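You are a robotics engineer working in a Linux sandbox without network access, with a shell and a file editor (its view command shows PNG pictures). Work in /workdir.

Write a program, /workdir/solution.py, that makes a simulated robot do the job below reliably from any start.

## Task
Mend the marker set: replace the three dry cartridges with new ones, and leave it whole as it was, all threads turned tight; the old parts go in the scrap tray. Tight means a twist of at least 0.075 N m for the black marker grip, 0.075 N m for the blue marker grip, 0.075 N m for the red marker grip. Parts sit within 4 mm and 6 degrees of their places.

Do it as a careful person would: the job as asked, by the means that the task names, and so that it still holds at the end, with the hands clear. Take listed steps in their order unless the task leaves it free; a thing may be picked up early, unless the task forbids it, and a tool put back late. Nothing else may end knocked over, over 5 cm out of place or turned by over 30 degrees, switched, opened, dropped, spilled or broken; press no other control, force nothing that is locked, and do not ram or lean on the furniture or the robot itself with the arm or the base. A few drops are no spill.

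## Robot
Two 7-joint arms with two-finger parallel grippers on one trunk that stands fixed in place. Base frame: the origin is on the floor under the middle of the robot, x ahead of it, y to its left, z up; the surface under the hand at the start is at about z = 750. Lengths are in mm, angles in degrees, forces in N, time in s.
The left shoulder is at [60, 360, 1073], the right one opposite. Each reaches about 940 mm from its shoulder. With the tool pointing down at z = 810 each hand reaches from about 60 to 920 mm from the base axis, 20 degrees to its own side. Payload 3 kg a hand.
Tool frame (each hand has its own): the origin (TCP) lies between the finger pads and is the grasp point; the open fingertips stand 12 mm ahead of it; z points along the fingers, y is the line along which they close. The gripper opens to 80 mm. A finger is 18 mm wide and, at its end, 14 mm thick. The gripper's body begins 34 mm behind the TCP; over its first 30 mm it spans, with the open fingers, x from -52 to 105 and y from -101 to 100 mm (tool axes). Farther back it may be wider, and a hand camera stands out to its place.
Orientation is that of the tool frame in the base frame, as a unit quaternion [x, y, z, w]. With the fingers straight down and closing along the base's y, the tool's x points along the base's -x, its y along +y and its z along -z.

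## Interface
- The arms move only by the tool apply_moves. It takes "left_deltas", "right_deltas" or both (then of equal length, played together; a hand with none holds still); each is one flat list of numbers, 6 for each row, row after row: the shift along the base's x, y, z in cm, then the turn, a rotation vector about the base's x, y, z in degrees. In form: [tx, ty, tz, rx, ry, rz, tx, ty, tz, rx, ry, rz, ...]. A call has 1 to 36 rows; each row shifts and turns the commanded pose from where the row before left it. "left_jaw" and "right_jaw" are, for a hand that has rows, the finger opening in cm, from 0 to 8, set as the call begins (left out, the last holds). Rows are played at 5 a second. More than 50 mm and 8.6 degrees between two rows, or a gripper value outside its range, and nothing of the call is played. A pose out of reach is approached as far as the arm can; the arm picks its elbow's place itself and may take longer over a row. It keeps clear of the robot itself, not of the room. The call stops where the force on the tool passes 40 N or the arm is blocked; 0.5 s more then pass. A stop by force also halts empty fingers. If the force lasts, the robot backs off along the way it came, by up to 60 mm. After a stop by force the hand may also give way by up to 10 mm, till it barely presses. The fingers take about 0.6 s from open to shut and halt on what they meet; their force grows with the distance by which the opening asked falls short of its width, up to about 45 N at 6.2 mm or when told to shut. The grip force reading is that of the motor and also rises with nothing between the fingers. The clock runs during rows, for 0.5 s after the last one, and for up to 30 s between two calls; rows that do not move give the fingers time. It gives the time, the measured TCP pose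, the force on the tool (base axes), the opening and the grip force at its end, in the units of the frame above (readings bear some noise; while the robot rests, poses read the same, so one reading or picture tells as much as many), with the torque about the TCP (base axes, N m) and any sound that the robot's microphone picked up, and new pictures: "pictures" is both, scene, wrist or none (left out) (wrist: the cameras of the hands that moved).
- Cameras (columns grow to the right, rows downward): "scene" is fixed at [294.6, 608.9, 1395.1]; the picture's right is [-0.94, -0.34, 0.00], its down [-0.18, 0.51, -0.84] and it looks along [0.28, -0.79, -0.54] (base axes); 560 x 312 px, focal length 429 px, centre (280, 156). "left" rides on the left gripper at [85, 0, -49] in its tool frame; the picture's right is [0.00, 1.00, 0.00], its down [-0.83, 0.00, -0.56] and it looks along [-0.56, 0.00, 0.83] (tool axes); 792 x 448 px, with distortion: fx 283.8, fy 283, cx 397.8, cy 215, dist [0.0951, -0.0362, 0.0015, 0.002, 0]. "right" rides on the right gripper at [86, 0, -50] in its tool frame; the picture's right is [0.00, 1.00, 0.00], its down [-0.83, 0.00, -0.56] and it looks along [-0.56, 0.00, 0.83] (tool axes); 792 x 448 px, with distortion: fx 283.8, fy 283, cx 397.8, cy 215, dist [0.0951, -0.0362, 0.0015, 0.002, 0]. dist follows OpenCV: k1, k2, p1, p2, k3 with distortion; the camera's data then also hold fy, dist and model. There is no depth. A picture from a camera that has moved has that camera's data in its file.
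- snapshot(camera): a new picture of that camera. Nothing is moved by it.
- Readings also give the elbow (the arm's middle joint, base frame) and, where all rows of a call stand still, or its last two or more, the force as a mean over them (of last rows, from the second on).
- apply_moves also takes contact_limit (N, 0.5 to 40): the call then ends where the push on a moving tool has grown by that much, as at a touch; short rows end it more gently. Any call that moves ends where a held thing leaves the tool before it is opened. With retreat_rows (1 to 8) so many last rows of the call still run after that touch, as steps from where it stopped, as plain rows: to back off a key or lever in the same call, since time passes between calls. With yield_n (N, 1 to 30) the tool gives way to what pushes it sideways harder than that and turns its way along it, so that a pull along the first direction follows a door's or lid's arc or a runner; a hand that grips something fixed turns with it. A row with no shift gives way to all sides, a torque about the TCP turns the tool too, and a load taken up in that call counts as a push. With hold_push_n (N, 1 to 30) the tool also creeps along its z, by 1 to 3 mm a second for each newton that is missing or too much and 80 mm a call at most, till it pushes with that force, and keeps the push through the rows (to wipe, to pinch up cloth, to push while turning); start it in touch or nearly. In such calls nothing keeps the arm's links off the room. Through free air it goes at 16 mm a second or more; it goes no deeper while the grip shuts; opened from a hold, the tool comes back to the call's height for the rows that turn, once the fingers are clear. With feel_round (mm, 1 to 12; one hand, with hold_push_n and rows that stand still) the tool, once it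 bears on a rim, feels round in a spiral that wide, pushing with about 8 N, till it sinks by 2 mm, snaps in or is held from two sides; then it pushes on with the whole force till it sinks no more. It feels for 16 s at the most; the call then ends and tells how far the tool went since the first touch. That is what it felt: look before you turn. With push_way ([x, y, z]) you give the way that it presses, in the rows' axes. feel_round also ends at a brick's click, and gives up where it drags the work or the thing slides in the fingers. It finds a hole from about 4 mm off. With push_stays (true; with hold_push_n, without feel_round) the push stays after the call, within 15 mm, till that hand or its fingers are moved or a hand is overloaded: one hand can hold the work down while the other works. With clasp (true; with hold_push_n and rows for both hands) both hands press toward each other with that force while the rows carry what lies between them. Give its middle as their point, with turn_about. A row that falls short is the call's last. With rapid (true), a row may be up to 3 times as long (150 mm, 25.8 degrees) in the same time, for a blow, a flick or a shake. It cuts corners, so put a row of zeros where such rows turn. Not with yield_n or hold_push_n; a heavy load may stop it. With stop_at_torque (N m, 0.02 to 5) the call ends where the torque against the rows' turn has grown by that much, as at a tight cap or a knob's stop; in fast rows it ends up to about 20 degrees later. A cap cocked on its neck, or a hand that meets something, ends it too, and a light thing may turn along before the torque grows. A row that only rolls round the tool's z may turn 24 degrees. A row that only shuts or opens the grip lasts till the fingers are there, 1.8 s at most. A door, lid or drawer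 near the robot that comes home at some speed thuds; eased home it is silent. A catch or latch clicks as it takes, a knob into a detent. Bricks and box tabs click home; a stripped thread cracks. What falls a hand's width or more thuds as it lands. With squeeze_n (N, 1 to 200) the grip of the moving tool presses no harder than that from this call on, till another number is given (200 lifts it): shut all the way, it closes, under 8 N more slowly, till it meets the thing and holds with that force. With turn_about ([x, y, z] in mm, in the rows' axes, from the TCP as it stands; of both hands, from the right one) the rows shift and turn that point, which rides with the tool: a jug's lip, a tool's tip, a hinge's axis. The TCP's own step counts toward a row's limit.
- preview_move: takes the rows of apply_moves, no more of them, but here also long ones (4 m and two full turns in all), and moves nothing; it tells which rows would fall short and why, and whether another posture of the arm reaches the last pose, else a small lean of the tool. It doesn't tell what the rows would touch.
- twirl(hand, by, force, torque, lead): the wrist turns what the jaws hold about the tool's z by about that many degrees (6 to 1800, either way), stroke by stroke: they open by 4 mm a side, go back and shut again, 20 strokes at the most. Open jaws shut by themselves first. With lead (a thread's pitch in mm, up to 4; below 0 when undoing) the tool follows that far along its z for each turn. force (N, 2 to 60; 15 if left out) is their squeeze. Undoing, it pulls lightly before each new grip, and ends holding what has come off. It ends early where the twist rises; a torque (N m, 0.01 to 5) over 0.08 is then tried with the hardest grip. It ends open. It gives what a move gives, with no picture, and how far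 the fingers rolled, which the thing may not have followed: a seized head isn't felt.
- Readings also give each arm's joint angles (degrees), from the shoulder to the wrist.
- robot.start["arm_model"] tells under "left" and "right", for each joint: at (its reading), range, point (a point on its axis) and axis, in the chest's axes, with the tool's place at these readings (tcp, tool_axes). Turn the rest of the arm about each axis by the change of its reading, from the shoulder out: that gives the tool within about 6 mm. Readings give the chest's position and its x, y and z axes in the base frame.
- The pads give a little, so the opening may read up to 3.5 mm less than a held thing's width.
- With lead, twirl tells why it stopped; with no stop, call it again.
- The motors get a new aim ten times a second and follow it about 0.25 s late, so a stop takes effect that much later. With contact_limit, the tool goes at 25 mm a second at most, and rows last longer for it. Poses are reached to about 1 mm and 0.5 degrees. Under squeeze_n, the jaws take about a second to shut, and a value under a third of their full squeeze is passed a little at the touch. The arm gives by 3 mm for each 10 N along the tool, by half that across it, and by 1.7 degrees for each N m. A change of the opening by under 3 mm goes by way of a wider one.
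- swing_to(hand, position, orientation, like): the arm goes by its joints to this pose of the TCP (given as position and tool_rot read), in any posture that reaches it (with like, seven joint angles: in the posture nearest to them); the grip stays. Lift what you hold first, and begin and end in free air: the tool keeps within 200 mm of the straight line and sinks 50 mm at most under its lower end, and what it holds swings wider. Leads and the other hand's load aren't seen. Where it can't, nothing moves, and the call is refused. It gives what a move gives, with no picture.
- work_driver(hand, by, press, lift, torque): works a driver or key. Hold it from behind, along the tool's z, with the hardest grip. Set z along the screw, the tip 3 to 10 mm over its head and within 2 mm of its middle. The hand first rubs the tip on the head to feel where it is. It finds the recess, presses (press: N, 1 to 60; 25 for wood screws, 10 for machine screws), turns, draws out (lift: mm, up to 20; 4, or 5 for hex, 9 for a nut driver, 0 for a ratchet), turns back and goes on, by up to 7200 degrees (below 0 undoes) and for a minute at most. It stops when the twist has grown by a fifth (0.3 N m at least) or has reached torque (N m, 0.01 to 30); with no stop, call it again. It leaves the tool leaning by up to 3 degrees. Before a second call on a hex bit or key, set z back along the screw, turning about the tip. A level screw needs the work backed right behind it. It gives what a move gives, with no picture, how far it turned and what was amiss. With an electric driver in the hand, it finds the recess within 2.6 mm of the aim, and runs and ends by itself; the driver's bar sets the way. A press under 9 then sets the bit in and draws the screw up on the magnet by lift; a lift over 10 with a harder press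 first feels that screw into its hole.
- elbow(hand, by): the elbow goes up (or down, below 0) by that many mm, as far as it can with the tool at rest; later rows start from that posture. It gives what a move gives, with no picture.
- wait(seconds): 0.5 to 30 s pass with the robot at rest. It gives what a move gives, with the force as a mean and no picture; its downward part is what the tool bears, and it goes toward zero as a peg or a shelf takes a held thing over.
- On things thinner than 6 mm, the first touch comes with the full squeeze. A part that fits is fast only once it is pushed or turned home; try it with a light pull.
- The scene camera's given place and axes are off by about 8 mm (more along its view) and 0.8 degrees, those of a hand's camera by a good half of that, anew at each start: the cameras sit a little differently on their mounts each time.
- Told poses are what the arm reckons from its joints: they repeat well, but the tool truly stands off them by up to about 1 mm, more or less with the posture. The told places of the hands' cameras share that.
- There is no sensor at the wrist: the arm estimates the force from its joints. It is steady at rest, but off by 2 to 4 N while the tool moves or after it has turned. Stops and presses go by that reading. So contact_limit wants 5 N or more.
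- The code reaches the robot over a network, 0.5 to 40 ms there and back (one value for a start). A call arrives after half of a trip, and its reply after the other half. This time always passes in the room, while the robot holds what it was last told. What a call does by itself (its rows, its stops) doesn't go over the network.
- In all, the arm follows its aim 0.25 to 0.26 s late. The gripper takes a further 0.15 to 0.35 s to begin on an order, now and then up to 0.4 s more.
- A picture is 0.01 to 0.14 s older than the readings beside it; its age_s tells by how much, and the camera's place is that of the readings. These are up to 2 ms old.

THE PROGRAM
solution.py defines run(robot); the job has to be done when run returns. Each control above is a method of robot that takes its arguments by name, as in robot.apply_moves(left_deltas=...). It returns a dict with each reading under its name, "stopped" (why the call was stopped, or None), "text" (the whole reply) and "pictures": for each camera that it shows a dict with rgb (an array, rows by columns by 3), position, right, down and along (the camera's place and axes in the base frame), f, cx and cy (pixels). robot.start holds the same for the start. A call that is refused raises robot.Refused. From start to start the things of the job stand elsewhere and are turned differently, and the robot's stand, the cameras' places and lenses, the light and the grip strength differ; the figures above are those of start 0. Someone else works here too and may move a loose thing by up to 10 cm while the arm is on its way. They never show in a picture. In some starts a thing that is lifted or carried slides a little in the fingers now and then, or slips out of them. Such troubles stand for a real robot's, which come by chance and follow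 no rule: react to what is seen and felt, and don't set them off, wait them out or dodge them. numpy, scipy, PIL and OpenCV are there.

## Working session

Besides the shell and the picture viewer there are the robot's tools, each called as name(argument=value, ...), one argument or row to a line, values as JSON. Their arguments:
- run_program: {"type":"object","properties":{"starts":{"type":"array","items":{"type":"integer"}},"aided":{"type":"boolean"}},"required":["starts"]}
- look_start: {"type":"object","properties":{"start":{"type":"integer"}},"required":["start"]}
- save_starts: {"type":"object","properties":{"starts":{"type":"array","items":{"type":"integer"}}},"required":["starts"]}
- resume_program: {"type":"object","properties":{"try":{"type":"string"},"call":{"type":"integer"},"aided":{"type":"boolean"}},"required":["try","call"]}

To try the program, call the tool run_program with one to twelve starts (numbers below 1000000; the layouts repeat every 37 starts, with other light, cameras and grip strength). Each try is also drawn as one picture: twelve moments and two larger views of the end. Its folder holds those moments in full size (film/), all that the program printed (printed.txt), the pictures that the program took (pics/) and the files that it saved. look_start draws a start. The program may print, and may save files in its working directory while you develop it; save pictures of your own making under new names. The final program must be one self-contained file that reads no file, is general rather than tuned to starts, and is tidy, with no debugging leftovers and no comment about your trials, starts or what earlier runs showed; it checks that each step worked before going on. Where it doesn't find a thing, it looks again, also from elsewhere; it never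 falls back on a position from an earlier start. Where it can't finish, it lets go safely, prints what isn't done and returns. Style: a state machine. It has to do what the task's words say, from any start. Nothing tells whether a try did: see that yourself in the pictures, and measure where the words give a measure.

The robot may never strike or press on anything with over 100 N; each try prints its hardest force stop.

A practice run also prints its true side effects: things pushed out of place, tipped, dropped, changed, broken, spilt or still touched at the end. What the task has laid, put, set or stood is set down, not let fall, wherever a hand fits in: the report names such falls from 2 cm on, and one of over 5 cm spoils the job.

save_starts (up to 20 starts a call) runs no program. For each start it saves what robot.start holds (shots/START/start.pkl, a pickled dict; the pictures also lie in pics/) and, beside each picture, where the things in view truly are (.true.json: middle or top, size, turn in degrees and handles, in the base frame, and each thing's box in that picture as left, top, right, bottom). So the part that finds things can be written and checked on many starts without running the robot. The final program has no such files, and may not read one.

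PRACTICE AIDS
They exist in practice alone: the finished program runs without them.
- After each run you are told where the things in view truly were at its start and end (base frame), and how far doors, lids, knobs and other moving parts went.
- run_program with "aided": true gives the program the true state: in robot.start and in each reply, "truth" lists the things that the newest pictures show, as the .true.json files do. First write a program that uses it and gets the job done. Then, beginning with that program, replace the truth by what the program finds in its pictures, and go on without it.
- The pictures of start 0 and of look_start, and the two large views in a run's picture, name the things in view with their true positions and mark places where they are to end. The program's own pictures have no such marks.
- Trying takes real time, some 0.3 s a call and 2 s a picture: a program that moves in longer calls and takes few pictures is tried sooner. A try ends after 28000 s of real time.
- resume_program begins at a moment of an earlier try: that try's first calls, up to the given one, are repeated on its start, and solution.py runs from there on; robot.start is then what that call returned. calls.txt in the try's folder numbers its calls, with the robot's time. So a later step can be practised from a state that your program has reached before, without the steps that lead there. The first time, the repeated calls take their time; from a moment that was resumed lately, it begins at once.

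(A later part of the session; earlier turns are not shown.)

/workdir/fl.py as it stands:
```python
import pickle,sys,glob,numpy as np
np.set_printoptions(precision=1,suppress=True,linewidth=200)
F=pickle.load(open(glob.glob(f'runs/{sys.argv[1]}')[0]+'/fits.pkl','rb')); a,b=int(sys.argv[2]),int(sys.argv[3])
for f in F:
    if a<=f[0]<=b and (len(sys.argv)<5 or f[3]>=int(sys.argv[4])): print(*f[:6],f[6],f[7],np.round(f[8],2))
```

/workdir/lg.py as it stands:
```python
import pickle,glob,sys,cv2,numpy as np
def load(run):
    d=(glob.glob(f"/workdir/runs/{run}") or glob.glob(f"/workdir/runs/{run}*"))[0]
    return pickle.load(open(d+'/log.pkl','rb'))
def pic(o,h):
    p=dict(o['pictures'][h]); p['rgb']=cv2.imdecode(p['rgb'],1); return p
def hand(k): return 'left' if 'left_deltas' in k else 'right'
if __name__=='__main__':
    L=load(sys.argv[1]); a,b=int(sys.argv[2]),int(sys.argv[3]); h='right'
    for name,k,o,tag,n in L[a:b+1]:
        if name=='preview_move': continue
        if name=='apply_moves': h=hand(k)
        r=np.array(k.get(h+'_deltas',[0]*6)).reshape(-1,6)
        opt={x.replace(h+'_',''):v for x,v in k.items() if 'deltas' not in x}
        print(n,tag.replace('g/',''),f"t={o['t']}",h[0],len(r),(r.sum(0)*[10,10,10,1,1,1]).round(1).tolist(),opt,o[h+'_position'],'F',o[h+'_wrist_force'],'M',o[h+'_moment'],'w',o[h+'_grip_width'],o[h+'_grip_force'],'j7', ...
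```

run_program(
  starts=[37,38,39,40,41,42],
  aided=true,
)

```text
start 37: the program ran to its end; ended at 766 s after 476 calls; force stops 0; side effects: refill black grip on the floor; refill black cap on the floor; picture: runs/017_start37/film.png
truly, at the start (base frame, mm): black marker barrel middle [579.0, 53.0, 792.0], turned -90.0 degrees; ink cartridge middle [692.0, 41.0, 802.0], turned -88.0 degrees; blue marker barrel middle [579.0, -5.0, 792.0], turned -90.0 degrees; ink cartridge middle [689.0, 127.0, 802.0], turned -88.0 degrees; red marker barrel middle [579.0, -63.0, 792.0], turned -90.0 degrees; ink cartridge middle [691.0, 84.0, 802.0], turned -88.0 degrees; black marker grip middle [579.0, 53.0, 854.0], turned -90.0 degrees; black marker cap middle [579.0, 53.0, 876.0], turned -90.0 degrees; blue marker grip middle [579.0, -5.0, 854.0], turned -90.0 degrees; blue marker cap middle [579.0, -5.0, 876.0], turned -90.0 degrees; red marker grip middle [579.0, -63.0, 854.0], turned -90.0 degrees; red marker cap middle [579.0, -63.0, 876.0], turned -90.0 degrees; scrap tray top [606.0, -204.0, 754.0], turned -68.0 degrees; cartridge holder middle [705.0, 85.0, 765.0], turned -88.0 degrees; scrap tray middle [606.0, -204.0, 761.0], turned -68.0 degrees; refill holder middle [575.0, -5.0, 767.0], turned -90.0 degrees
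truly, at the end (base frame, mm): black marker barrel middle [579.0, 52.0, 792.0], turned -91.0 degrees; ink cartridge middle [579.0, 52.0, 806.0], turned -19.0 degrees; blue marker barrel middle [578.0, -5.0, 792.0], turned -87.0 degrees; red marker barrel middle [578.0, -63.0, 792.0], turned -89.0 degrees; ink cartridge middle [578.0, -64.0, 806.0], turned -108.0 degrees; black marker grip middle [352.0, 524.0, 11.0], turned 2.0 degrees; black marker cap middle [347.0, 546.0, 10.0], turned 2.0 degrees; blue marker grip middle [578.0, -5.0, 854.0], turned 91.0 degrees; blue marker cap middle [579.0, -5.0, 876.0], turned 91.0 degrees; red marker grip middle [578.0, -63.0, 854.0], turned 66.0 degrees; red marker cap middle [578.0, -63.0, 876.0], turned 66.0 degrees; dry cartridge middle [596.0, -207.0, 760.0], turned 22.0 degrees; dry cartridge middle [613.0, -199.0, 760.0], turned -158.0 degrees; dry cartridge middle [629.0, -192.0, 760.0], turned -158.0 degrees; scrap tray top [606.0, -203.0, 754.0], turned -68.0 degrees; scrap tray middle [606.0, -203.0, 761.0], turned -68.0 degrees
truly, parts that move: pen tin lid turns from 0 (shut) to 172 (open) degrees: -0 at the start, -0 to -0 on the way, -0 at the end
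SURV.#0 UNSC.blag#31 PARK.blag#56   #58 t=112.7 black.grip:park/carry/approach/try_travel/move DROP carry 41 ['heard: thud, thud, thud'] p=[533.7, 86.6, 908.0] w=0.0
park: the black grip has slipped out of the fingers
RECO.blag#58 [found black grip table mid [553. -56. 759.] axis [-0.09, 1.0, 0.0]] UNSC.blug#72 PARK.blug#98 UNSC.redg#108 PARK.redg#132 FETC.blad#144 PPPPPSCRA.blad#162 FETC.blud#172   #182 t=316.9 blue.dry:fetch/move DROP lift 76  p=[579.3, -5.0, 929.3] w=0.0
fetch: the dry blue cartridge has slipped out of the fingers
RECO.blud#182 [found dry blue cartridge barrel mid [579.  -5. 805.] axis [0.0, 0.0, 1.0]] FETC.blud#193 SCRA.blud#202 FETC.redd#212 SCRA.redd#220 FETC.blan#230 INSE.blan#241 FETC.blun#250 INSE.blun#259 FETC.redn#268   #276 t=468.2 red.new:fetch/move DROP lift 33  p=[691.2, 83.0, 884.6] w=0.0
fetch: the new red cartridge has slipped out of the fingers
RECO.redn#276 [found new red cartridge block mid [693.  82. 800.] axis [0.0, 0.0, 1.0]] FETC.redn#287 INSE.redn#295 FETC.blag#304 fetch: no hand can reach a pose to grip the black grip
RECO.blag#304 FETC.blag#315 fetch: no hand can reach a pose to grip the black grip
RECO.blag#315 FETC.blag#326 fetch: no hand can reach a pose to grip the black grip
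RECO.blag#326 FETC.blag#338 fetch: no hand can reach a pose to grip the black grip
RECO.blag#338 FETC.blag#349 fetch: no hand can reach a pose to grip the black grip
RECO.blag#349 FETC.blag#359 fetch: no hand can reach a pose to grip the black grip
GIVE.blag#359 FETC.blug#360 FIT.blug#371 TIGH.blug#380 FETC.redg#408 FIT.redg#418 TIGH.redg#427 INSP.#458 red marker: mended
blue marker: mended
black marker: its grip is not on tight
calls 470 robot time 765.9 real 1184 cpu 80

start 38: the program ran to its end; ended at 725 s after 469 calls; force stops 0; side effects: ink black on the floor; picture: runs/017_start38/film.png
truly, at the start (base frame, mm): black marker barrel middle [729.0, 103.0, 792.0], turned -90.0 degrees; ink cartridge middle [803.0, 63.0, 802.0], turned -104.0 degrees; blue marker barrel middle [729.0, 45.0, 792.0], turned -90.0 degrees; ink cartridge middle [823.0, 146.0, 802.0], turned -104.0 degrees; red marker barrel middle [729.0, -13.0, 792.0], turned -90.0 degrees; ink cartridge middle [813.0, 104.0, 802.0], turned -104.0 degrees; black marker grip middle [729.0, 103.0, 854.0], turned -90.0 degrees; black marker cap middle [729.0, 103.0, 876.0], turned -90.0 degrees; blue marker grip middle [729.0, 45.0, 854.0], turned -90.0 degrees; blue marker cap middle [729.0, 45.0, 876.0], turned -90.0 degrees; red marker grip middle [729.0, -13.0, 854.0], turned -90.0 degrees; red marker cap middle [729.0, -13.0, 876.0], turned -90.0 degrees; scrap tray top [864.0, -56.0, 754.0], turned -89.0 degrees; refill holder middle [725.0, 45.0, 767.0], turned -90.0 degrees
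truly, at the end (base frame, mm): black marker barrel middle [729.0, 103.0, 792.0], turned -86.0 degrees; ink cartridge middle [273.0, 64.0, 6.0], turned 96.0 degrees; blue marker barrel middle [729.0, 46.0, 792.0], turned -90.0 degrees; red marker barrel middle [729.0, -13.0, 792.0], turned -87.0 degrees; ink cartridge middle [729.0, -13.0, 806.0], turned -114.0 degrees; black marker grip middle [669.0, 150.0, 780.0], turned -94.0 degrees; black marker cap middle [669.0, 150.0, 803.0], turned -94.0 degrees; blue marker grip middle [729.0, 45.0, 854.0], turned -110.0 degrees; blue marker cap middle [729.0, 45.0, 876.0], turned -110.0 degrees; red marker grip middle [708.0, -28.0, 814.0], turned -130.0 degrees; red marker cap middle [708.0, -28.0, 837.0], turned -130.0 degrees; dry cartridge middle [877.0, -50.0, 760.0], turned 150.0 degrees; dry cartridge middle [857.0, -50.0, 760.0], turned 151.0 degrees; dry cartridge middle [877.0, -51.0, 771.0], turned 150.0 degrees; scrap tray top [864.0, -56.0, 754.0], turned -89.0 degrees
rry 62  p=[678.5, -50.7, 909.6] w=0.0
park: the red grip has slipped out of the fingers
RECO.redg#127 [found red grip table mid [679. -51. 784.] axis [0.0, 0.0, 1.0]] FETC.blad#138 SCRA.blad#146 FETC.blud#156 SCRA.blud#164   #166 t=296.2 blue.dry:scrap/carry/approach/try_travel/move DROP lift 93  p=[728.6, 34.5, 955.1] w=1.0
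scrap: the dry blue cartridge has slipped out of the fingers
RECO.blud#166 [found dry blue cartridge barrel mid [728.  46. 806.] axis [0.0, 0.0, 1.0]] FETC.blud#177 SCRA.blud#185 FETC.redd#195 SCRA.redd#203 FETC.blan#213 INSE.blan#224   #226 t=396.3 black.new:insert/carry/approach/try_travel/move DROP carry 60 ['heard: thud, thud'] p=[701.0, 90.1, 956.3] w=0.0
insert: the new black cartridge has slipped out of the fingers
RECO.blan#226 [found new black cartridge tray mid [869. -48. 760.] axis [-0.65, -0.76, -0.0]] FETC.blan#238 fetch: no hand can reach a pose to grip the new black cartridge
RECO.blan#238 FETC.blan#248 fetch: no hand can reach a pose to grip the new black cartridge
RECO.blan#248 FETC.blan#259 fetch: no hand can reach a pose to grip the new black cartridge
RECO.blan#259 FETC.blan#269 fetch: no hand can reach a pose to grip the new black cartridge
RECO.blan#269 FETC.blan#279 fetch: no hand can reach a pose to grip the new black cartridge
RECO.blan#279 GIVE.blan#289 FETC.blun#290   #298 t=489.7 blue.new:fetch/move DROP lift 40  p=[823.8, 146.2, 886.5] w=0.0
fetch: the new blue cartridge has slipped out of the fingers
RECO.blun#298 [found new blue cartridge block mid [824. 146. 803.] axis [0.0, 0.0, 1.0]] FETC.blun#309 INSE.blun#317 FETC.redn#326 INSE.redn#334 FETC.blug#343 FIT.blug#351 TIGH.blug#360 FETC.redg#388 FIT.redg#395   #397 t=642.0 red.grip:fit/carry/approach/try_travel/move DROP carry 35  p=[710.0, -27.3, 913.9] w=0.0
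fit: the red grip has slipped out of the fingers
RECO.redg#397 [found red grip table mid [725. -11. 785.] axis [0.0, 0.0, 1.0]] FETC.redg#408 fetch: no hand can reach a pose to grip the red grip
RECO.redg#408 FETC.redg#418 fetch: no hand can reach a pose to grip the red grip
RECO.redg#418 FETC.redg#428 fetch: no hand can reach a pose to grip the red grip
RECO.redg#428 FETC.redg#438 fetch: no hand can reach a pose to grip the red grip
RECO.redg#438 FETC.redg#448 fetch: no hand can reach a pose to grip the red grip
GIVE.redg#448 INSP.#449 red marker: its grip is not on tight
blue marker: mended
black marker: it has no new cartridge, its grip is not on tight
calls 460 robot time 725.1 real 1080 cpu 82

start 39: the program ran to its end; ended at 1612 s after 1084 calls; force stops 18, the hardest at 62 N; side effects: refill holder was pushed out of place; picture: runs/017_start39/film.png
truly, at the start (base frame, mm): black marker barrel middle [679.0, 3.0, 792.0], turned -90.0 degrees; ink cartridge middle [748.0, 11.0, 802.0], turned -120.0 degrees; blue marker barrel middle [679.0, -55.0, 792.0], turned -90.0 degrees; ink cartridge middle [791.0, 85.0, 802.0], turned -120.0 degrees; red marker barrel middle [679.0, -113.0, 792.0], turned -90.0 degrees; ink cartridge middle [769.0, 48.0, 802.0], turned -120.0 degrees; black marker grip middle [679.0, 3.0, 854.0], turned -90.0 degrees; black marker cap middle [679.0, 3.0, 876.0], turned -90.0 degrees; blue marker grip middle [679.0, -55.0, 854.0], turned -90.0 degrees; blue marker cap middle [679.0, -55.0, 876.0], turned -90.0 degrees; red marker grip middle [679.0, -113.0, 854.0], turned -90.0 degrees; red marker cap middle [679.0, -113.0, 876.0], turned -90.0 degrees; scrap tray top [802.0, -209.0, 754.0],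 turned -90.0 degrees; scrap tray middle [802.0, -209.0, 761.0], turned -90.0 degrees
truly, at the end (base frame, mm): black marker barrel middle [668.0, 52.0, 792.0], turned -134.0 degrees; ink cartridge middle [748.0, 11.0, 802.0], turned -120.0 degrees; blue marker barrel middle [647.0, -11.0, 795.0], turned -136.0 degrees; ink cartridge middle [791.0, 85.0, 802.0], turned -120.0 degrees; red marker barrel middle [587.0, -31.0, 792.0], turned -134.0 degrees; ink cartridge middle [769.0, 48.0, 802.0], turned -120.0 degrees; black marker grip middle [613.0, 59.0, 780.0], turned -91.0 degrees; black marker cap middle [613.0, 59.0, 803.0], turned -91.0 degrees; blue marker grip middle [603.0, 36.0, 795.0], turned 44.0 degrees; blue marker cap middle [587.0, 52.0, 795.0], turned 44.0 degrees; red marker grip middle [587.0, -31.0, 857.0], turned 122.0 degrees; red marker cap middle [643.0, -117.0, 759.0], turned 170.0 degrees; dry cartridge middle [668.0, 52.0, 806.0], turned -77.0 degrees; scrap tray top [802.0, -209.0, 754.0], turned -90.0 degrees; scrap tray middle [802.0, -209.0, 761.0], turned -90.0 degrees
0]]   #1054 t=1577.3 red.dry:recover/look_from/try_travel/move  ['stops so far: 18, the hardest at 62 N'] p=[715.8, 56.0, 969.2] w=33.0
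  #1055 t=1578.0 red.dry:recover/look_from/look  ['stops so far: 18, the hardest at 62 N'] p=[716.3, 56.5, 969.7] w=33.0
  #1058 t=1581.6 red.dry:recover/look_from/try_travel/move  ['stops so far: 18, the hardest at 62 N'] p=[610.5, -26.4, 1029.2] w=33.0
  #1059 t=1582.4 red.dry:recover/look_from/look  ['stops so far: 18, the hardest at 62 N'] p=[610.5, -26.2, 1029.2] w=33.0
  #1061 t=1584.5 red.dry:recover/look_from/try_travel/move  ['stops so far: 18, the hardest at 62 N'] p=[596.6, -218.9, 980.0] w=33.0
  #1062 t=1585.3 red.dry:recover/look_from/look  ['stops so far: 18, the hardest at 62 N'] p=[596.7, -218.4, 978.6] w=33.0
  #1065 t=1589.9 red.dry:recover/look_from/try_travel/move  ['stops so far: 18, the hardest at 62 N'] p=[665.5, -74.6, 979.3] w=33.0
  #1066 t=1590.6 red.dry:recover/look_from/look  ['stops so far: 18, the hardest at 62 N'] p=[665.5, -74.7, 979.5] w=33.0
[found blue grip lost mid [608. -31. 794.] axis [0.01, -0.0, 1.0]] GIVE.redd#1066   #1067 t=1593.4 red.dry:give_up/rise/move  ['stops so far: 18, the hardest at 62 N'] p=[665.2, -74.3, 979.4] w=33.0
INSP.#1067   #1069 t=1598.4 inspect/look_from/try_travel/move  ['stops so far: 18, the hardest at 62 N'] p=[667.1, 24.2, 998.7] w=33.0
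  #1070 t=1599.1 inspect/look_from/look  ['stops so far: 18, the hardest at 62 N'] p=[667.2, 24.1, 999.8] w=33.0
  #1073 t=1602.2 inspect/look_from/try_travel/move  ['stops so far: 18, the hardest at 62 N'] p=[598.6, -120.2, 999.0] w=33.0
  #1074 t=1602.9 inspect/look_from/look  ['stops so far: 18, the hardest at 62 N'] p=[598.5, -120.3, 998.9] w=33.0
  #1077 t=1607.2 inspect/look_from/try_travel/move  ['stops so far: 18, the hardest at 62 N'] p=[661.9, -127.3, 978.7] w=33.0
  #1078 t=1607.9 inspect/look_from/look  ['stops so far: 18, the hardest at 62 N'] p=[662.7, -128.0, 978.8] w=33.0
[found blue grip lost mid [608. -31. 794.] axis [0.01, -0.0, 1.0]]   #1080 t=1612.3 inspect/use/travel/try_travel/move  ['stops so far: 18, the hardest at 62 N'] p=[619.6, -510.4, 1009.8] w=33.0
red marker: its dry cartridge is not in the tray, it has no new cartridge, its grip is not on tight
blue marker: its dry cartridge is not in the tray, it has no new cartridge, its grip is not on tight
black marker: its dry cartridge is not in the tray, it has no new cartridge, its grip is not on tight
calls 1080 robot time 1612.3 real 2227 cpu 243

start 40: the program ran to its end; ended at 847 s after 546 calls; force stops 0; side effects: refill red grip on the floor; refill red cap on the floor; dry black was dropped, not set down; dry cartridge was let fall 14 cm into its place; picture: runs/017_start40/film.png
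truly, at the start (base frame, mm): black marker barrel middle [679.0, 3.0, 792.0], turned -90.0 degrees; ink cartridge middle [789.0, -9.0, 802.0], turned -97.0 degrees; blue marker barrel middle [679.0, -55.0, 792.0], turned -90.0 degrees; ink cartridge middle [800.0, 77.0, 802.0], turned -97.0 degrees; red marker barrel middle [679.0, -113.0, 792.0], turned -90.0 degrees; ink cartridge middle [795.0, 34.0, 802.0], turned -97.0 degrees; black marker grip middle [679.0, 3.0, 854.0], turned -90.0 degrees; black marker cap middle [679.0, 3.0, 876.0], turned -90.0 degrees; blue marker grip middle [679.0, -55.0, 854.0], turned -90.0 degrees; blue marker cap middle [679.0, -55.0, 876.0], turned -90.0 degrees; red marker grip middle [679.0, -113.0, 854.0], turned -90.0 degrees; red marker cap middle [679.0, -113.0, 876.0], turned -90.0 degrees; scrap tray top [685.0, -248.0, 754.0], turned -92.0 degrees; scrap tray middle [685.0, -248.0, 761.0], turned -92.0 degrees
truly, at the end (base frame, mm): black marker barrel middle [678.0, 3.0, 792.0], turned -90.0 degrees; ink cartridge middle [678.0, 2.0, 806.0], turned -108.0 degrees; blue marker barrel middle [679.0, -55.0, 792.0], turned -91.0 degrees; ink cartridge middle [678.0, -55.0, 806.0], turned -82.0 degrees; red marker barrel middle [679.0, -113.0, 792.0], turned -88.0 degrees; ink cartridge middle [679.0, -113.0, 806.0], turned -115.0 degrees; black marker grip middle [636.0, 83.0, 761.0], turned 74.0 degrees; black marker cap middle [614.0, 86.0, 760.0], turned 74.0 degrees; blue marker grip middle [679.0, -55.0, 854.0], turned 147.0 degrees; blue marker cap middle [679.0, -55.0, 876.0], turned 147.0 degrees; red marker grip middle [509.0, -95.0, 11.0], turned -24.0 degrees; red marker cap middle [501.0, -116.0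, 10.0], turned -24.0 degrees; dry cartridge middle [745.0, 10.0, 756.0], turned -151.0 degrees; dry cartridge middle [692.0, -246.0, 760.0], turned 176.0 degrees; dry cartridge middle [652.0, -243.0, 760.0], turned 178.0 degrees; scrap tray top [685.0, -248.0, 754.0], turned -92.0 degrees
ip the dry black cartridge
RECO.blad#163 FETC.blad#173 fetch: no hand can reach a pose to grip the dry black cartridge
RECO.blad#173 FETC.blad#183 fetch: no hand can reach a pose to grip the dry black cartridge
RECO.blad#183 FETC.blad#193 fetch: no hand can reach a pose to grip the dry black cartridge
RECO.blad#193 FETC.blad#203 fetch: no hand can reach a pose to grip the dry black cartridge
RECO.blad#203 GIVE.blad#213 FETC.blud#214 PPPPPSCRA.blud#227 FETC.redd#237 SCRA.redd#245 FETC.blan#255 INSE.blan#263 FETC.blun#272 INSE.blun#282 FETC.redn#291   #299 t=500.6 red.new:fetch/move DROP lift 24  p=[795.9, 32.3, 885.5] w=0.0
fetch: the new red cartridge has slipped out of the fingers
RECO.redn#299 [found new red cartridge block mid [796.  34. 802.] axis [0.0, 0.0, 1.0]] FETC.redn#310   #318 t=524.9 red.new:fetch/move stopped in row 3 (left hand): the held thing left the tool; the commanded pose is now the measured one  p=[794.8, 33.9, 886.1] w=0.0
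fetch: the new red cartridge has slipped out of the fingers
RECO.redn#318 [found new red cartridge block mid [795.  34. 802.] axis [0.0, 0.0, 1.0]] FETC.redn#329 INSE.redn#337 FETC.blag#346 fetch: no hand can reach a pose to grip the black grip
RECO.blag#346 FETC.blag#357 fetch: no hand can reach a pose to grip the black grip
RECO.blag#357 FETC.blag#367 fetch: no hand can reach a pose to grip the black grip
RECO.blag#367 FETC.blag#377 fetch: no hand can reach a pose to grip the black grip
RECO.blag#377 FETC.blag#387 fetch: no hand can reach a pose to grip the black grip
RECO.blag#387 FETC.blag#397 fetch: no hand can reach a pose to grip the black grip
GIVE.blag#397 FETC.blug#398 FIT.blug#405 TIGH.blug#414 FETC.redg#446 FIT.redg#454   #456 t=731.6 red.grip:fit/carry/approach/try_travel/move DROP carry 61  p=[678.8, -114.0, 916.9] w=0.0
fit: the red grip has slipped out of the fingers
RECO.redg#456 [found red grip tray mid [ 642. -271.  765.] axis [-0.04, -1.0, -0.0]] FETC.redg#469 fetch: the red grip is not where it should be
RECO.redg#472 FETC.redg#482 fetch: the red grip is not where it should be
RECO.redg#485 FETC.redg#495 fetch: the red grip is not where it should be
RECO.redg#498 FETC.redg#508 fetch: the red grip is not where it should be
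RECO.redg#511 FETC.redg#521 fetch: the red grip is not where it should be
GIVE.redg#524 INSP.#525 red marker: its grip is not on tight
blue marker: mended
black marker: its dry cartridge is not in the tray, its grip is not on tight
calls 536 robot time 846.9 real 1266 cpu 116

start 41: the program ran to its end; ended at 969 s after 640 calls; force stops 0; side effects: refill blue grip on the floor; refill blue cap on the floor; refill holder was pushed out of place; dry blue was dropped, not set down; dry cartridge was let fall 16 cm into its place; picture: runs/017_start41/film.png
truly, at the start (base frame, mm): black marker barrel middle [579.0, 53.0, 792.0], turned -90.0 degrees; ink cartridge middle [691.0, 8.0, 802.0], turned -101.0 degrees; blue marker barrel middle [579.0, -5.0, 792.0], turned -90.0 degrees; ink cartridge middle [708.0, 93.0, 802.0], turned -101.0 degrees; red marker barrel middle [579.0, -63.0, 792.0], turned -90.0 degrees; ink cartridge middle [700.0, 50.0, 802.0], turned -101.0 degrees; black marker grip middle [579.0, 53.0, 854.0], turned -90.0 degrees; black marker cap middle [579.0, 53.0, 876.0], turned -90.0 degrees; blue marker grip middle [579.0, -5.0, 854.0], turned -90.0 degrees; blue marker cap middle [579.0, -5.0, 876.0], turned -90.0 degrees; red marker grip middle [579.0, -63.0, 854.0], turned -90.0 degrees; red marker cap middle [579.0, -63.0, 876.0], turned -90.0 degrees; scrap tray top [610.0, -178.0, 754.0], turned -89.0 degrees; scrap tray middle [610.0, -178.0, 761.0], turned -89.0 degrees; refill holder middle [575.0, -5.0, 767.0], turned -90.0 degrees; cartridge holder middle [714.0, 48.0, 765.0], turned -101.0 degrees
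truly, at the end (base frame, mm): black marker barrel middle [499.0, 37.0, 792.0], turned -55.0 degrees; ink cartridge middle [500.0, 37.0, 806.0], turned -156.0 degrees; blue marker barrel middle [532.0, -11.0, 792.0], turned -55.0 degrees; ink cartridge middle [531.0, -11.0, 806.0], turned -33.0 degrees; red marker barrel middle [565.0, -59.0, 792.0], turned -55.0 degrees; ink cartridge middle [564.0, -59.0, 806.0], turned -119.0 degrees; black marker grip middle [649.0, 39.0, 761.0], turned 161.0 degrees; black marker cap middle [641.0, 18.0, 760.0], turned 161.0 degrees; red marker grip middle [565.0, -59.0, 854.0], turned -110.0 degrees; red marker cap middle [565.0, -59.0, 876.0], turned -110.0 degrees; dry cartridge middle [619.0, -178.0, 760.0], turned -180.0 degrees; dry cartridge middle [531.0, -92.0, 756.0], turned -157.0 degrees; dry cartridge middle [601.0, -177.0, 760.0], turned -179.0 degrees; scrap tray top [610.0, -177.0, 754.0], turned -89.0 degrees; pen tin lid middle [775.0, 470.0, 626.0], turned to -0.0 degrees (shut 0.0, open 172.0); scrap tray middle [610.0, -177.0, 761.0], turned -89.0 degrees
truly, parts that move: pen tin lid turns from 0 (shut) to 172 (open) degrees: -0 at the start, -0 to -0 on the way, -0 at the end
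100.0, 954.3] w=0.9
scrap: the dry blue cartridge has slipped out of the fingers
RECO.blud#230 [found dry blue cartridge table mid [529. -93. 755.] axis [0.37, -0.93, -0.0]] FETC.blud#241 fetch: no hand can reach a pose to grip the dry blue cartridge
RECO.blud#241 FETC.blud#251 fetch: no hand can reach a pose to grip the dry blue cartridge
RECO.blud#251 FETC.blud#261 fetch: no hand can reach a pose to grip the dry blue cartridge
RECO.blud#261 FETC.blud#271 fetch: no hand can reach a pose to grip the dry blue cartridge
RECO.blud#271 FETC.blud#281 fetch: no hand can reach a pose to grip the dry blue cartridge
RECO.blud#281 GIVE.blud#291 FETC.redd#292 SCRA.redd#300 FETC.blan#310 INSE.blan#318 FETC.blun#327 INSE.blun#338 FETC.redn#347   #356 t=589.2 red.new:fetch/move DROP lift 36  p=[701.8, 50.8, 885.0] w=0.0
fetch: the new red cartridge has slipped out of the fingers
RECO.redn#356 [found new red cartridge block mid [701.  50. 802.] axis [0.0, 0.0, 1.0]] FETC.redn#367 INSE.redn#375 FETC.blag#384   #395 t=648.3 black.grip:fetch/move DROP lift 32  p=[519.3, 98.2, 831.0] w=15.9
FIT.blag#395 fit: the black grip does not go onto its barrel
RECO.blag#413 FIT.blag#423 [held black grip #426 [11.4  0.9  6. ] turn -19.9] fit: the black grip has slipped out of the fingers
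RECO.blag#436 [found black grip table mid [661.  66. 760.] axis [0.41, 0.91, 0.01]] FETC.blag#449 fetch: no hand can reach a pose to grip the black grip
RECO.blag#449 FETC.blag#461 fetch: no hand can reach a pose to grip the black grip
RECO.blag#461 FETC.blag#474 fetch: no hand can reach a pose to grip the black grip
RECO.blag#474 FETC.blag#487 fetch: no hand can reach a pose to grip the black grip
RECO.blag#487 FETC.blag#500 fetch: no hand can reach a pose to grip the black grip
GIVE.blag#500 FETC.blug#501 fetch: no hand can reach a pose to grip the blue grip
RECO.blug#501 FETC.blug#514 fetch: no hand can reach a pose to grip the blue grip
RECO.blug#514 FETC.blug#527 fetch: no hand can reach a pose to grip the blue grip
RECO.blug#527 FETC.blug#540 fetch: no hand can reach a pose to grip the blue grip
RECO.blug#540 FETC.blug#553 fetch: no hand can reach a pose to grip the blue grip
RECO.blug#553 FETC.blug#566 fetch: no hand can reach a pose to grip the blue grip
GIVE.blug#566 FETC.redg#567 FIT.redg#579 TIGH.redg#588 INSP.#620 red marker: mended
blue marker: its dry cartridge is not in the tray, its grip is not on tight
black marker: its grip is not on tight
calls 631 robot time 969.3 real 1452 cpu 110

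start 42: the program ran to its end; ended at 1092 s after 690 calls; force stops 0; side effects: dry blue on the floor; dry blue was dropped, not set down; picture: runs/017_start42/film.png
truly, at the start (base frame, mm): black marker barrel middle [679.0, 3.0, 792.0], turned -90.0 degrees; ink cartridge middle [800.0, 5.0, 802.0], turned -69.0 degrees; blue marker barrel middle [679.0, -55.0, 792.0], turned -90.0 degrees; ink cartridge middle [770.0, 85.0, 802.0], turned -69.0 degrees; red marker barrel middle [679.0, -113.0, 792.0], turned -90.0 degrees; ink cartridge middle [785.0, 45.0, 802.0], turned -69.0 degrees; black marker grip middle [679.0, 3.0, 854.0], turned -90.0 degrees; black marker cap middle [679.0, 3.0, 876.0], turned -90.0 degrees; blue marker grip middle [679.0, -55.0, 854.0], turned -90.0 degrees; blue marker cap middle [679.0, -55.0, 876.0], turned -90.0 degrees; red marker grip middle [679.0, -113.0, 854.0], turned -90.0 degrees; red marker cap middle [679.0, -113.0, 876.0], turned -90.0 degrees; scrap tray top [690.0, -232.0, 754.0], turned -93.0 degrees; cartridge holder middle [798.0, 50.0, 765.0], turned -69.0 degrees; refill holder middle [675.0, -55.0, 767.0], turned -90.0 degrees; scrap tray middle [690.0, -232.0, 761.0], turned -93.0 degrees
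truly, at the end (base frame, mm): black marker barrel middle [679.0, 3.0, 792.0], turned -92.0 degrees; ink cartridge middle [678.0, -55.0, 806.0], turned -78.0 degrees; red marker barrel middle [679.0, -113.0, 792.0], turned -90.0 degrees; ink cartridge middle [686.0, 101.0, 756.0], turned 68.0 degrees; black marker grip middle [679.0, 3.0, 854.0], turned -108.0 degrees; black marker cap middle [679.0, 3.0, 876.0], turned -108.0 degrees; blue marker grip middle [679.0, -55.0, 854.0], turned -21.0 degrees; blue marker cap middle [679.0, -55.0, 876.0], turned -21.0 degrees; red marker grip middle [661.0, -126.0, 814.0], turned -96.0 degrees; red marker cap middle [661.0, -126.0, 837.0], turned -96.0 degrees; dry cartridge middle [698.0, -227.0, 760.0], turned 175.0 degrees; dry cartridge middle [439.0, -130.0, 6.0], turned -149.0 degrees; dry cartridge middle [716.0, -238.0, 760.0], turned 170.0 degrees; scrap tray top [690.0, -232.0, 754.0], turned -93.0 degrees; scrap tray middle [690.0, -232.0, 761.0], turned -93.0 degrees
953.6] w=0.0
scrap: the dry blue cartridge has slipped out of the fingers
RECO.blud#167 [found dry blue cartridge table mid [777.  35. 755.] axis [0.33, -0.94, 0.0]] FETC.blud#179 fetch: no hand can reach a pose to grip the dry blue cartridge
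RECO.blud#179 FETC.blud#189 fetch: no hand can reach a pose to grip the dry blue cartridge
RECO.blud#189 FETC.blud#199 fetch: no hand can reach a pose to grip the dry blue cartridge
RECO.blud#199 FETC.blud#209 fetch: no hand can reach a pose to grip the dry blue cartridge
RECO.blud#209 FETC.blud#219 fetch: no hand can reach a pose to grip the dry blue cartridge
RECO.blud#219 GIVE.blud#229 FETC.redd#230 PPPPPSCRA.redd#243   #245 t=420.4 red.dry:scrap/carry/approach/try_travel/move DROP carry 12  p=[678.3, -142.5, 953.9] w=0.0
scrap: the dry red cartridge has slipped out of the fingers
RECO.redd#245 [found dry red cartridge table mid [ 859. -248.  755.] axis [0.68, 0.74, -0.0]] FETC.redd#257 SCRA.redd#265 FETC.blan#277 INSE.blan#287 FETC.blun#296 INSE.blun#304   #306 t=512.7 blue.new:insert/carry/approach/try_travel/move DROP lift 48  p=[771.0, 84.3, 954.1] w=0.0
insert: the new blue cartridge has slipped out of the fingers
RECO.blun#306 [found new blue cartridge block mid [769.  86. 802.] axis [0.0, 0.0, 1.0]] PPPPP[found red grip table mid [ 677. -109.  783.] axis [0.0, 0.0, 1.0]] FETC.blun#331 INSE.blun#339 FETC.redn#348 INSE.redn#356 insert: the new red cartridge does not go into its barrel
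RECO.redn#377 INSE.redn#387 insert: the new red cartridge does not go into its barrel
RECO.redn#408 INSE.redn#418 insert: the new red cartridge does not go into its barrel
RECO.redn#441 INSE.redn#451 insert: the new red cartridge does not go into its barrel
RECO.redn#472 INSE.redn#482 insert: the new red cartridge does not go into its barrel
RECO.redn#503 INSE.redn#513 insert: the new red cartridge does not go into its barrel
RECO.redn#534 GIVE.redn#544 LAY.redn#544 FETC.blag#553 FIT.blag#563 TIGH.blag#572 FETC.blug#603   #613 t=963.6 blue.grip:fetch/move DROP lift 42  p=[609.4, -78.8, 832.1] w=0.0
fetch: the blue grip has slipped out of the fingers
RECO.blug#613 [found blue grip table mid [610. -78. 783.] axis [0.0, 0.0, 1.0]] FETC.blug#624 FIT.blug#633 TIGH.blug#642 INSP.#670 [found new red cartridge lost mid [685. 101. 776.] axis [-0.81, 0.33, 0.49]] red marker: it has no new cartridge, its grip is not on tight
blue marker: its dry cartridge is not in the tray
black marker: mended
calls 681 robot time 1091.5 real 1681 cpu 128
```

```bash
cd /workdir; grep -v "stops so far" runs/017_start39/printed.txt | cut -c1-420 | head -24; echo; grep -m4 "stops so far" runs/017_start39/printed.txt | cut -c1-400
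```

```text
SURV.#0 UNSC.blag#31 PARK.blag#56 UNSC.blug#66   #92 t=170.2 blue.grip:unscrew/move DROP lift 38  p=[679.5, -55.5, 901.8] w=16.3
PARK.blug#92   #99 blue.grip:park/look MOVED refill holder [675.0, -55.0, 767.0] -90.0 -> [654.0, -51.0, 767.0] -102.0
[held blue grip #99 [0. 0. 0.] turn 0.0] park: the holder is not where it was
RECO.blug#99 PARK.blug#123 [held blue grip #126 [0. 0. 0.] turn 0.0] park: the holder is not where it was
RECO.blug#126 PARK.blug#148 [held blue grip #151 [0. 0. 0.] turn 0.0] park: the holder is not where it was
RECO.blug#151 PARK.blug#173 [held blue grip #176 [0. 0. 0.] turn 0.0] park: the holder is not where it was
RECO.blug#176 PARK.blug#198 [held blue grip #201 [0. 0. 0.] turn 0.0] park: the holder is not where it was
RECO.blug#201 PARK.blug#223 [held blue grip #226 [0. 0. 0.] turn 0.0] park: the holder is not where it was
RECO.blug#226 GIVE.blug#248 PARK.blug#248 [held blue grip #251 [0. 0. 0.] turn 0.0] UNSC.redg#258 unscrew: the red grip is not where it should be
RECO.redg#267 [found blue grip lost mid [608. -31. 794.] axis [0.01, -0.0, 1.0]] [found blue grip lost mid [608. -31. 794.] axis [0.01, -0.0, 1.0]] UNSC.redg#289   #312 t=513.6 red.grip:unscrew/move DROP lift 32  p=[648.1, -109.2, 901.7] w=16.5
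PARK.redg#312   #317 red.grip:park/look MOVED refill holder [654.0, -51.0, 767.0] -102.0 -> [629.0, 7.0, 767.0] -137.0
[held red grip #317 [ -4.  -3. -18.] turn 3.3] park: the holder is not where it was
RECO.redg#317   #323 red.grip:recover/look_from/look MOVED refill holder [629.0, 7.0, 767.0] -137.0 -> [629.0, 11.0, 767.0] -138.0
[held red grip #362 [0. 0. 0.] turn 0.0] park: the holder is not where it was
[held red grip #387 [0. 0. 0.] turn 0.0] park: the holder is not where it was
recover: the red grip has slipped out of the fingers
fetch: the dry black cartridge is not where it should be
fetch: the dry black cartridge is not where it should be
fetch: the dry black cartridge is not where it should be
fetch: the dry black cartridge is not where it should be
fetch: the dry black cartridge is not where it should be
fetch: the dry black cartridge is not where it should be
fetch: the dry blue cartridge is not where it should be
  #666 blue.dry:fetch/take/find/look MOVED refill holder [629.0, 11.0, 767.0] -138.0 -> [625.0, 13.0, 769.0] -135.0

[found blue grip lost mid [608. -31. 794.] axis [0.01, -0.0, 1.0]] [found blue grip lost mid [608. -31. 794.] axis [0.01, -0.0, 1.0]] [found black grip table mid [781.  83. 760.] axis [0.44, 0.9, 0.0]] PARK.redg#341   #343 t=581.0 red.grip:park/carry/approach/try_travel/move stopped in row 22 (right hand): the force on the tool passed its limit at 40 N (the readings are from after the stop); the c
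  #345 t=582.4 red.grip:park/carry/approach/try_travel/move  ['stops so far: 1, the hardest at 40 N'] p=[611.1, -46.7, 903.4] w=17.6
  #347 t=584.0 red.grip:park/carry/approach/try_travel/move stopped in row 4 (right hand): the force on the tool passed its limit at 49 N (the readings are from after the stop); the commanded pose is now the measured one ['stops so far: 2, the hardest at 49 N'] p=[609.5, -47.7, 904.1] w=17.5
  #349 t=586.0 red.grip:park/carry/approach/try_travel/move  ['stops so far: 2, the hardest at 49 N'] p=[610.0, -55.3, 903.2] w=17.5
```

```bash
cd /workdir; python3 fl.py 017_start39 99 126 | grep -v "^1[01][0-9] fit_stick" | cut -c1-150 | tail -22; NC=3 Z=0.66 python3 sh.py 017_start39 89,90,91,95,99,126
```

```text
111 fit_flat block 3 0.8 191 [ 0.2 -0.  -0.8 -0.1] [783.   39.7 748.4] [0. 0. 1.]
111 fit_flat block 3 0.8 191 [ 0.   0.  -0.8 -0. ] [783.   39.7 748.4] [0. 0. 1.]
111 fit_flat block 3 0.8 192 [ 0.  -0.  -0.8  0. ] [783.   39.7 748.4] [0. 0. 1.]
111 fit_flat block 3 0.8 191 [ 0.   0.  -0.8  0. ] [783.   39.7 748.4] [0. 0. 1.]
123 fit_flat holder 7 0.11 2353 [-7.4  1.9 -0.3  1.1] [672.5 -53.6 748.8] [0. 0. 1.]
123 fit_flat holder 1 0.15 262 [ 0.7  1.  -0.2 -1.9] [817.3  94.7 748.9] [0. 0. 1.]
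123 fit_flat holder 1 0.14 256 [-1.2 -5.  -5.7 -0.1] [806.3  88.4 743.5] [0. 0. 1.]
123 fit_flat holder 1 0.15 224 [ 3.4 -2.4  1.2  0.8] [814.6  91.4 750.4] [0. 0. 1.]
123 fit_flat holder 1 0.11 262 [-4.5  2.4  2.6  0.5] [801.7 116.7 751.7] [0. 0. 1.]
123 fit_flat holder 1 0.09 254 [ 1.5  1.6  7.2 -0.2] [804.8 110.5 756.4] [0. 0. 1.]
123 fit_flat holder 1 0.11 268 [-3.6 -0.6 -8.2 -0.3] [797.9 101.8 740.9] [0. 0. 1.]
123 fit_flat tray 7 0.92 413 [ 0.1 -0.3 -0.1  0.1] [ 802.9 -211.   749.1] [0. 0. 1.]
123 fit_flat block 7 0.82 454 [-0.  -0.3 -0.7  0.1] [783.   39.4 748.4] [0. 0. 1.]
123 fit_flat block 7 0.81 456 [-0.  -0.  -0.7 -0. ] [783.   39.4 748.4] [0. 0. 1.]
123 fit_stick new red cartridge 7 0.88 275 [ 0.4  0.2 -0.2] [770.6  46.5 753.3] [0. 0. 1.]
123 fit_flat block 7 0.81 456 [-0.  -0.  -0.7  0. ] [783.   39.4 748.4] [0. 0. 1.]
123 fit_stick new blue cartridge 7 0.85 258 [ 0.7  0.3 -0.4] [792.9  83.8 753.1] [0. 0. 1.]
123 fit_stick black grip 7 0.76 384 [-0.  -0.  -0.2] [618.5  48.1 748.1] [-0. -0.  1.]
123 fit_flat block 7 0.81 456 [-0.  -0.  -0.7 -0. ] [783.   39.4 748.4] [0. 0. 1.]
123 fit_stick new black cartridge 7 0.89 177 [0.2 0.2 0. ] [748.9   9.5 753.5] [0. 0. 1.]
126 held blue grip 1 0 0 [0. 0. 0.] [ 0.   0.  38.5] [-0. -0. -1.]
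126 fit_flat holder 1 0.16 268 [-5.7  1.8 -0.7  0.4] [674.2 -53.7 748.5] [0. 0. 1.]
3
```

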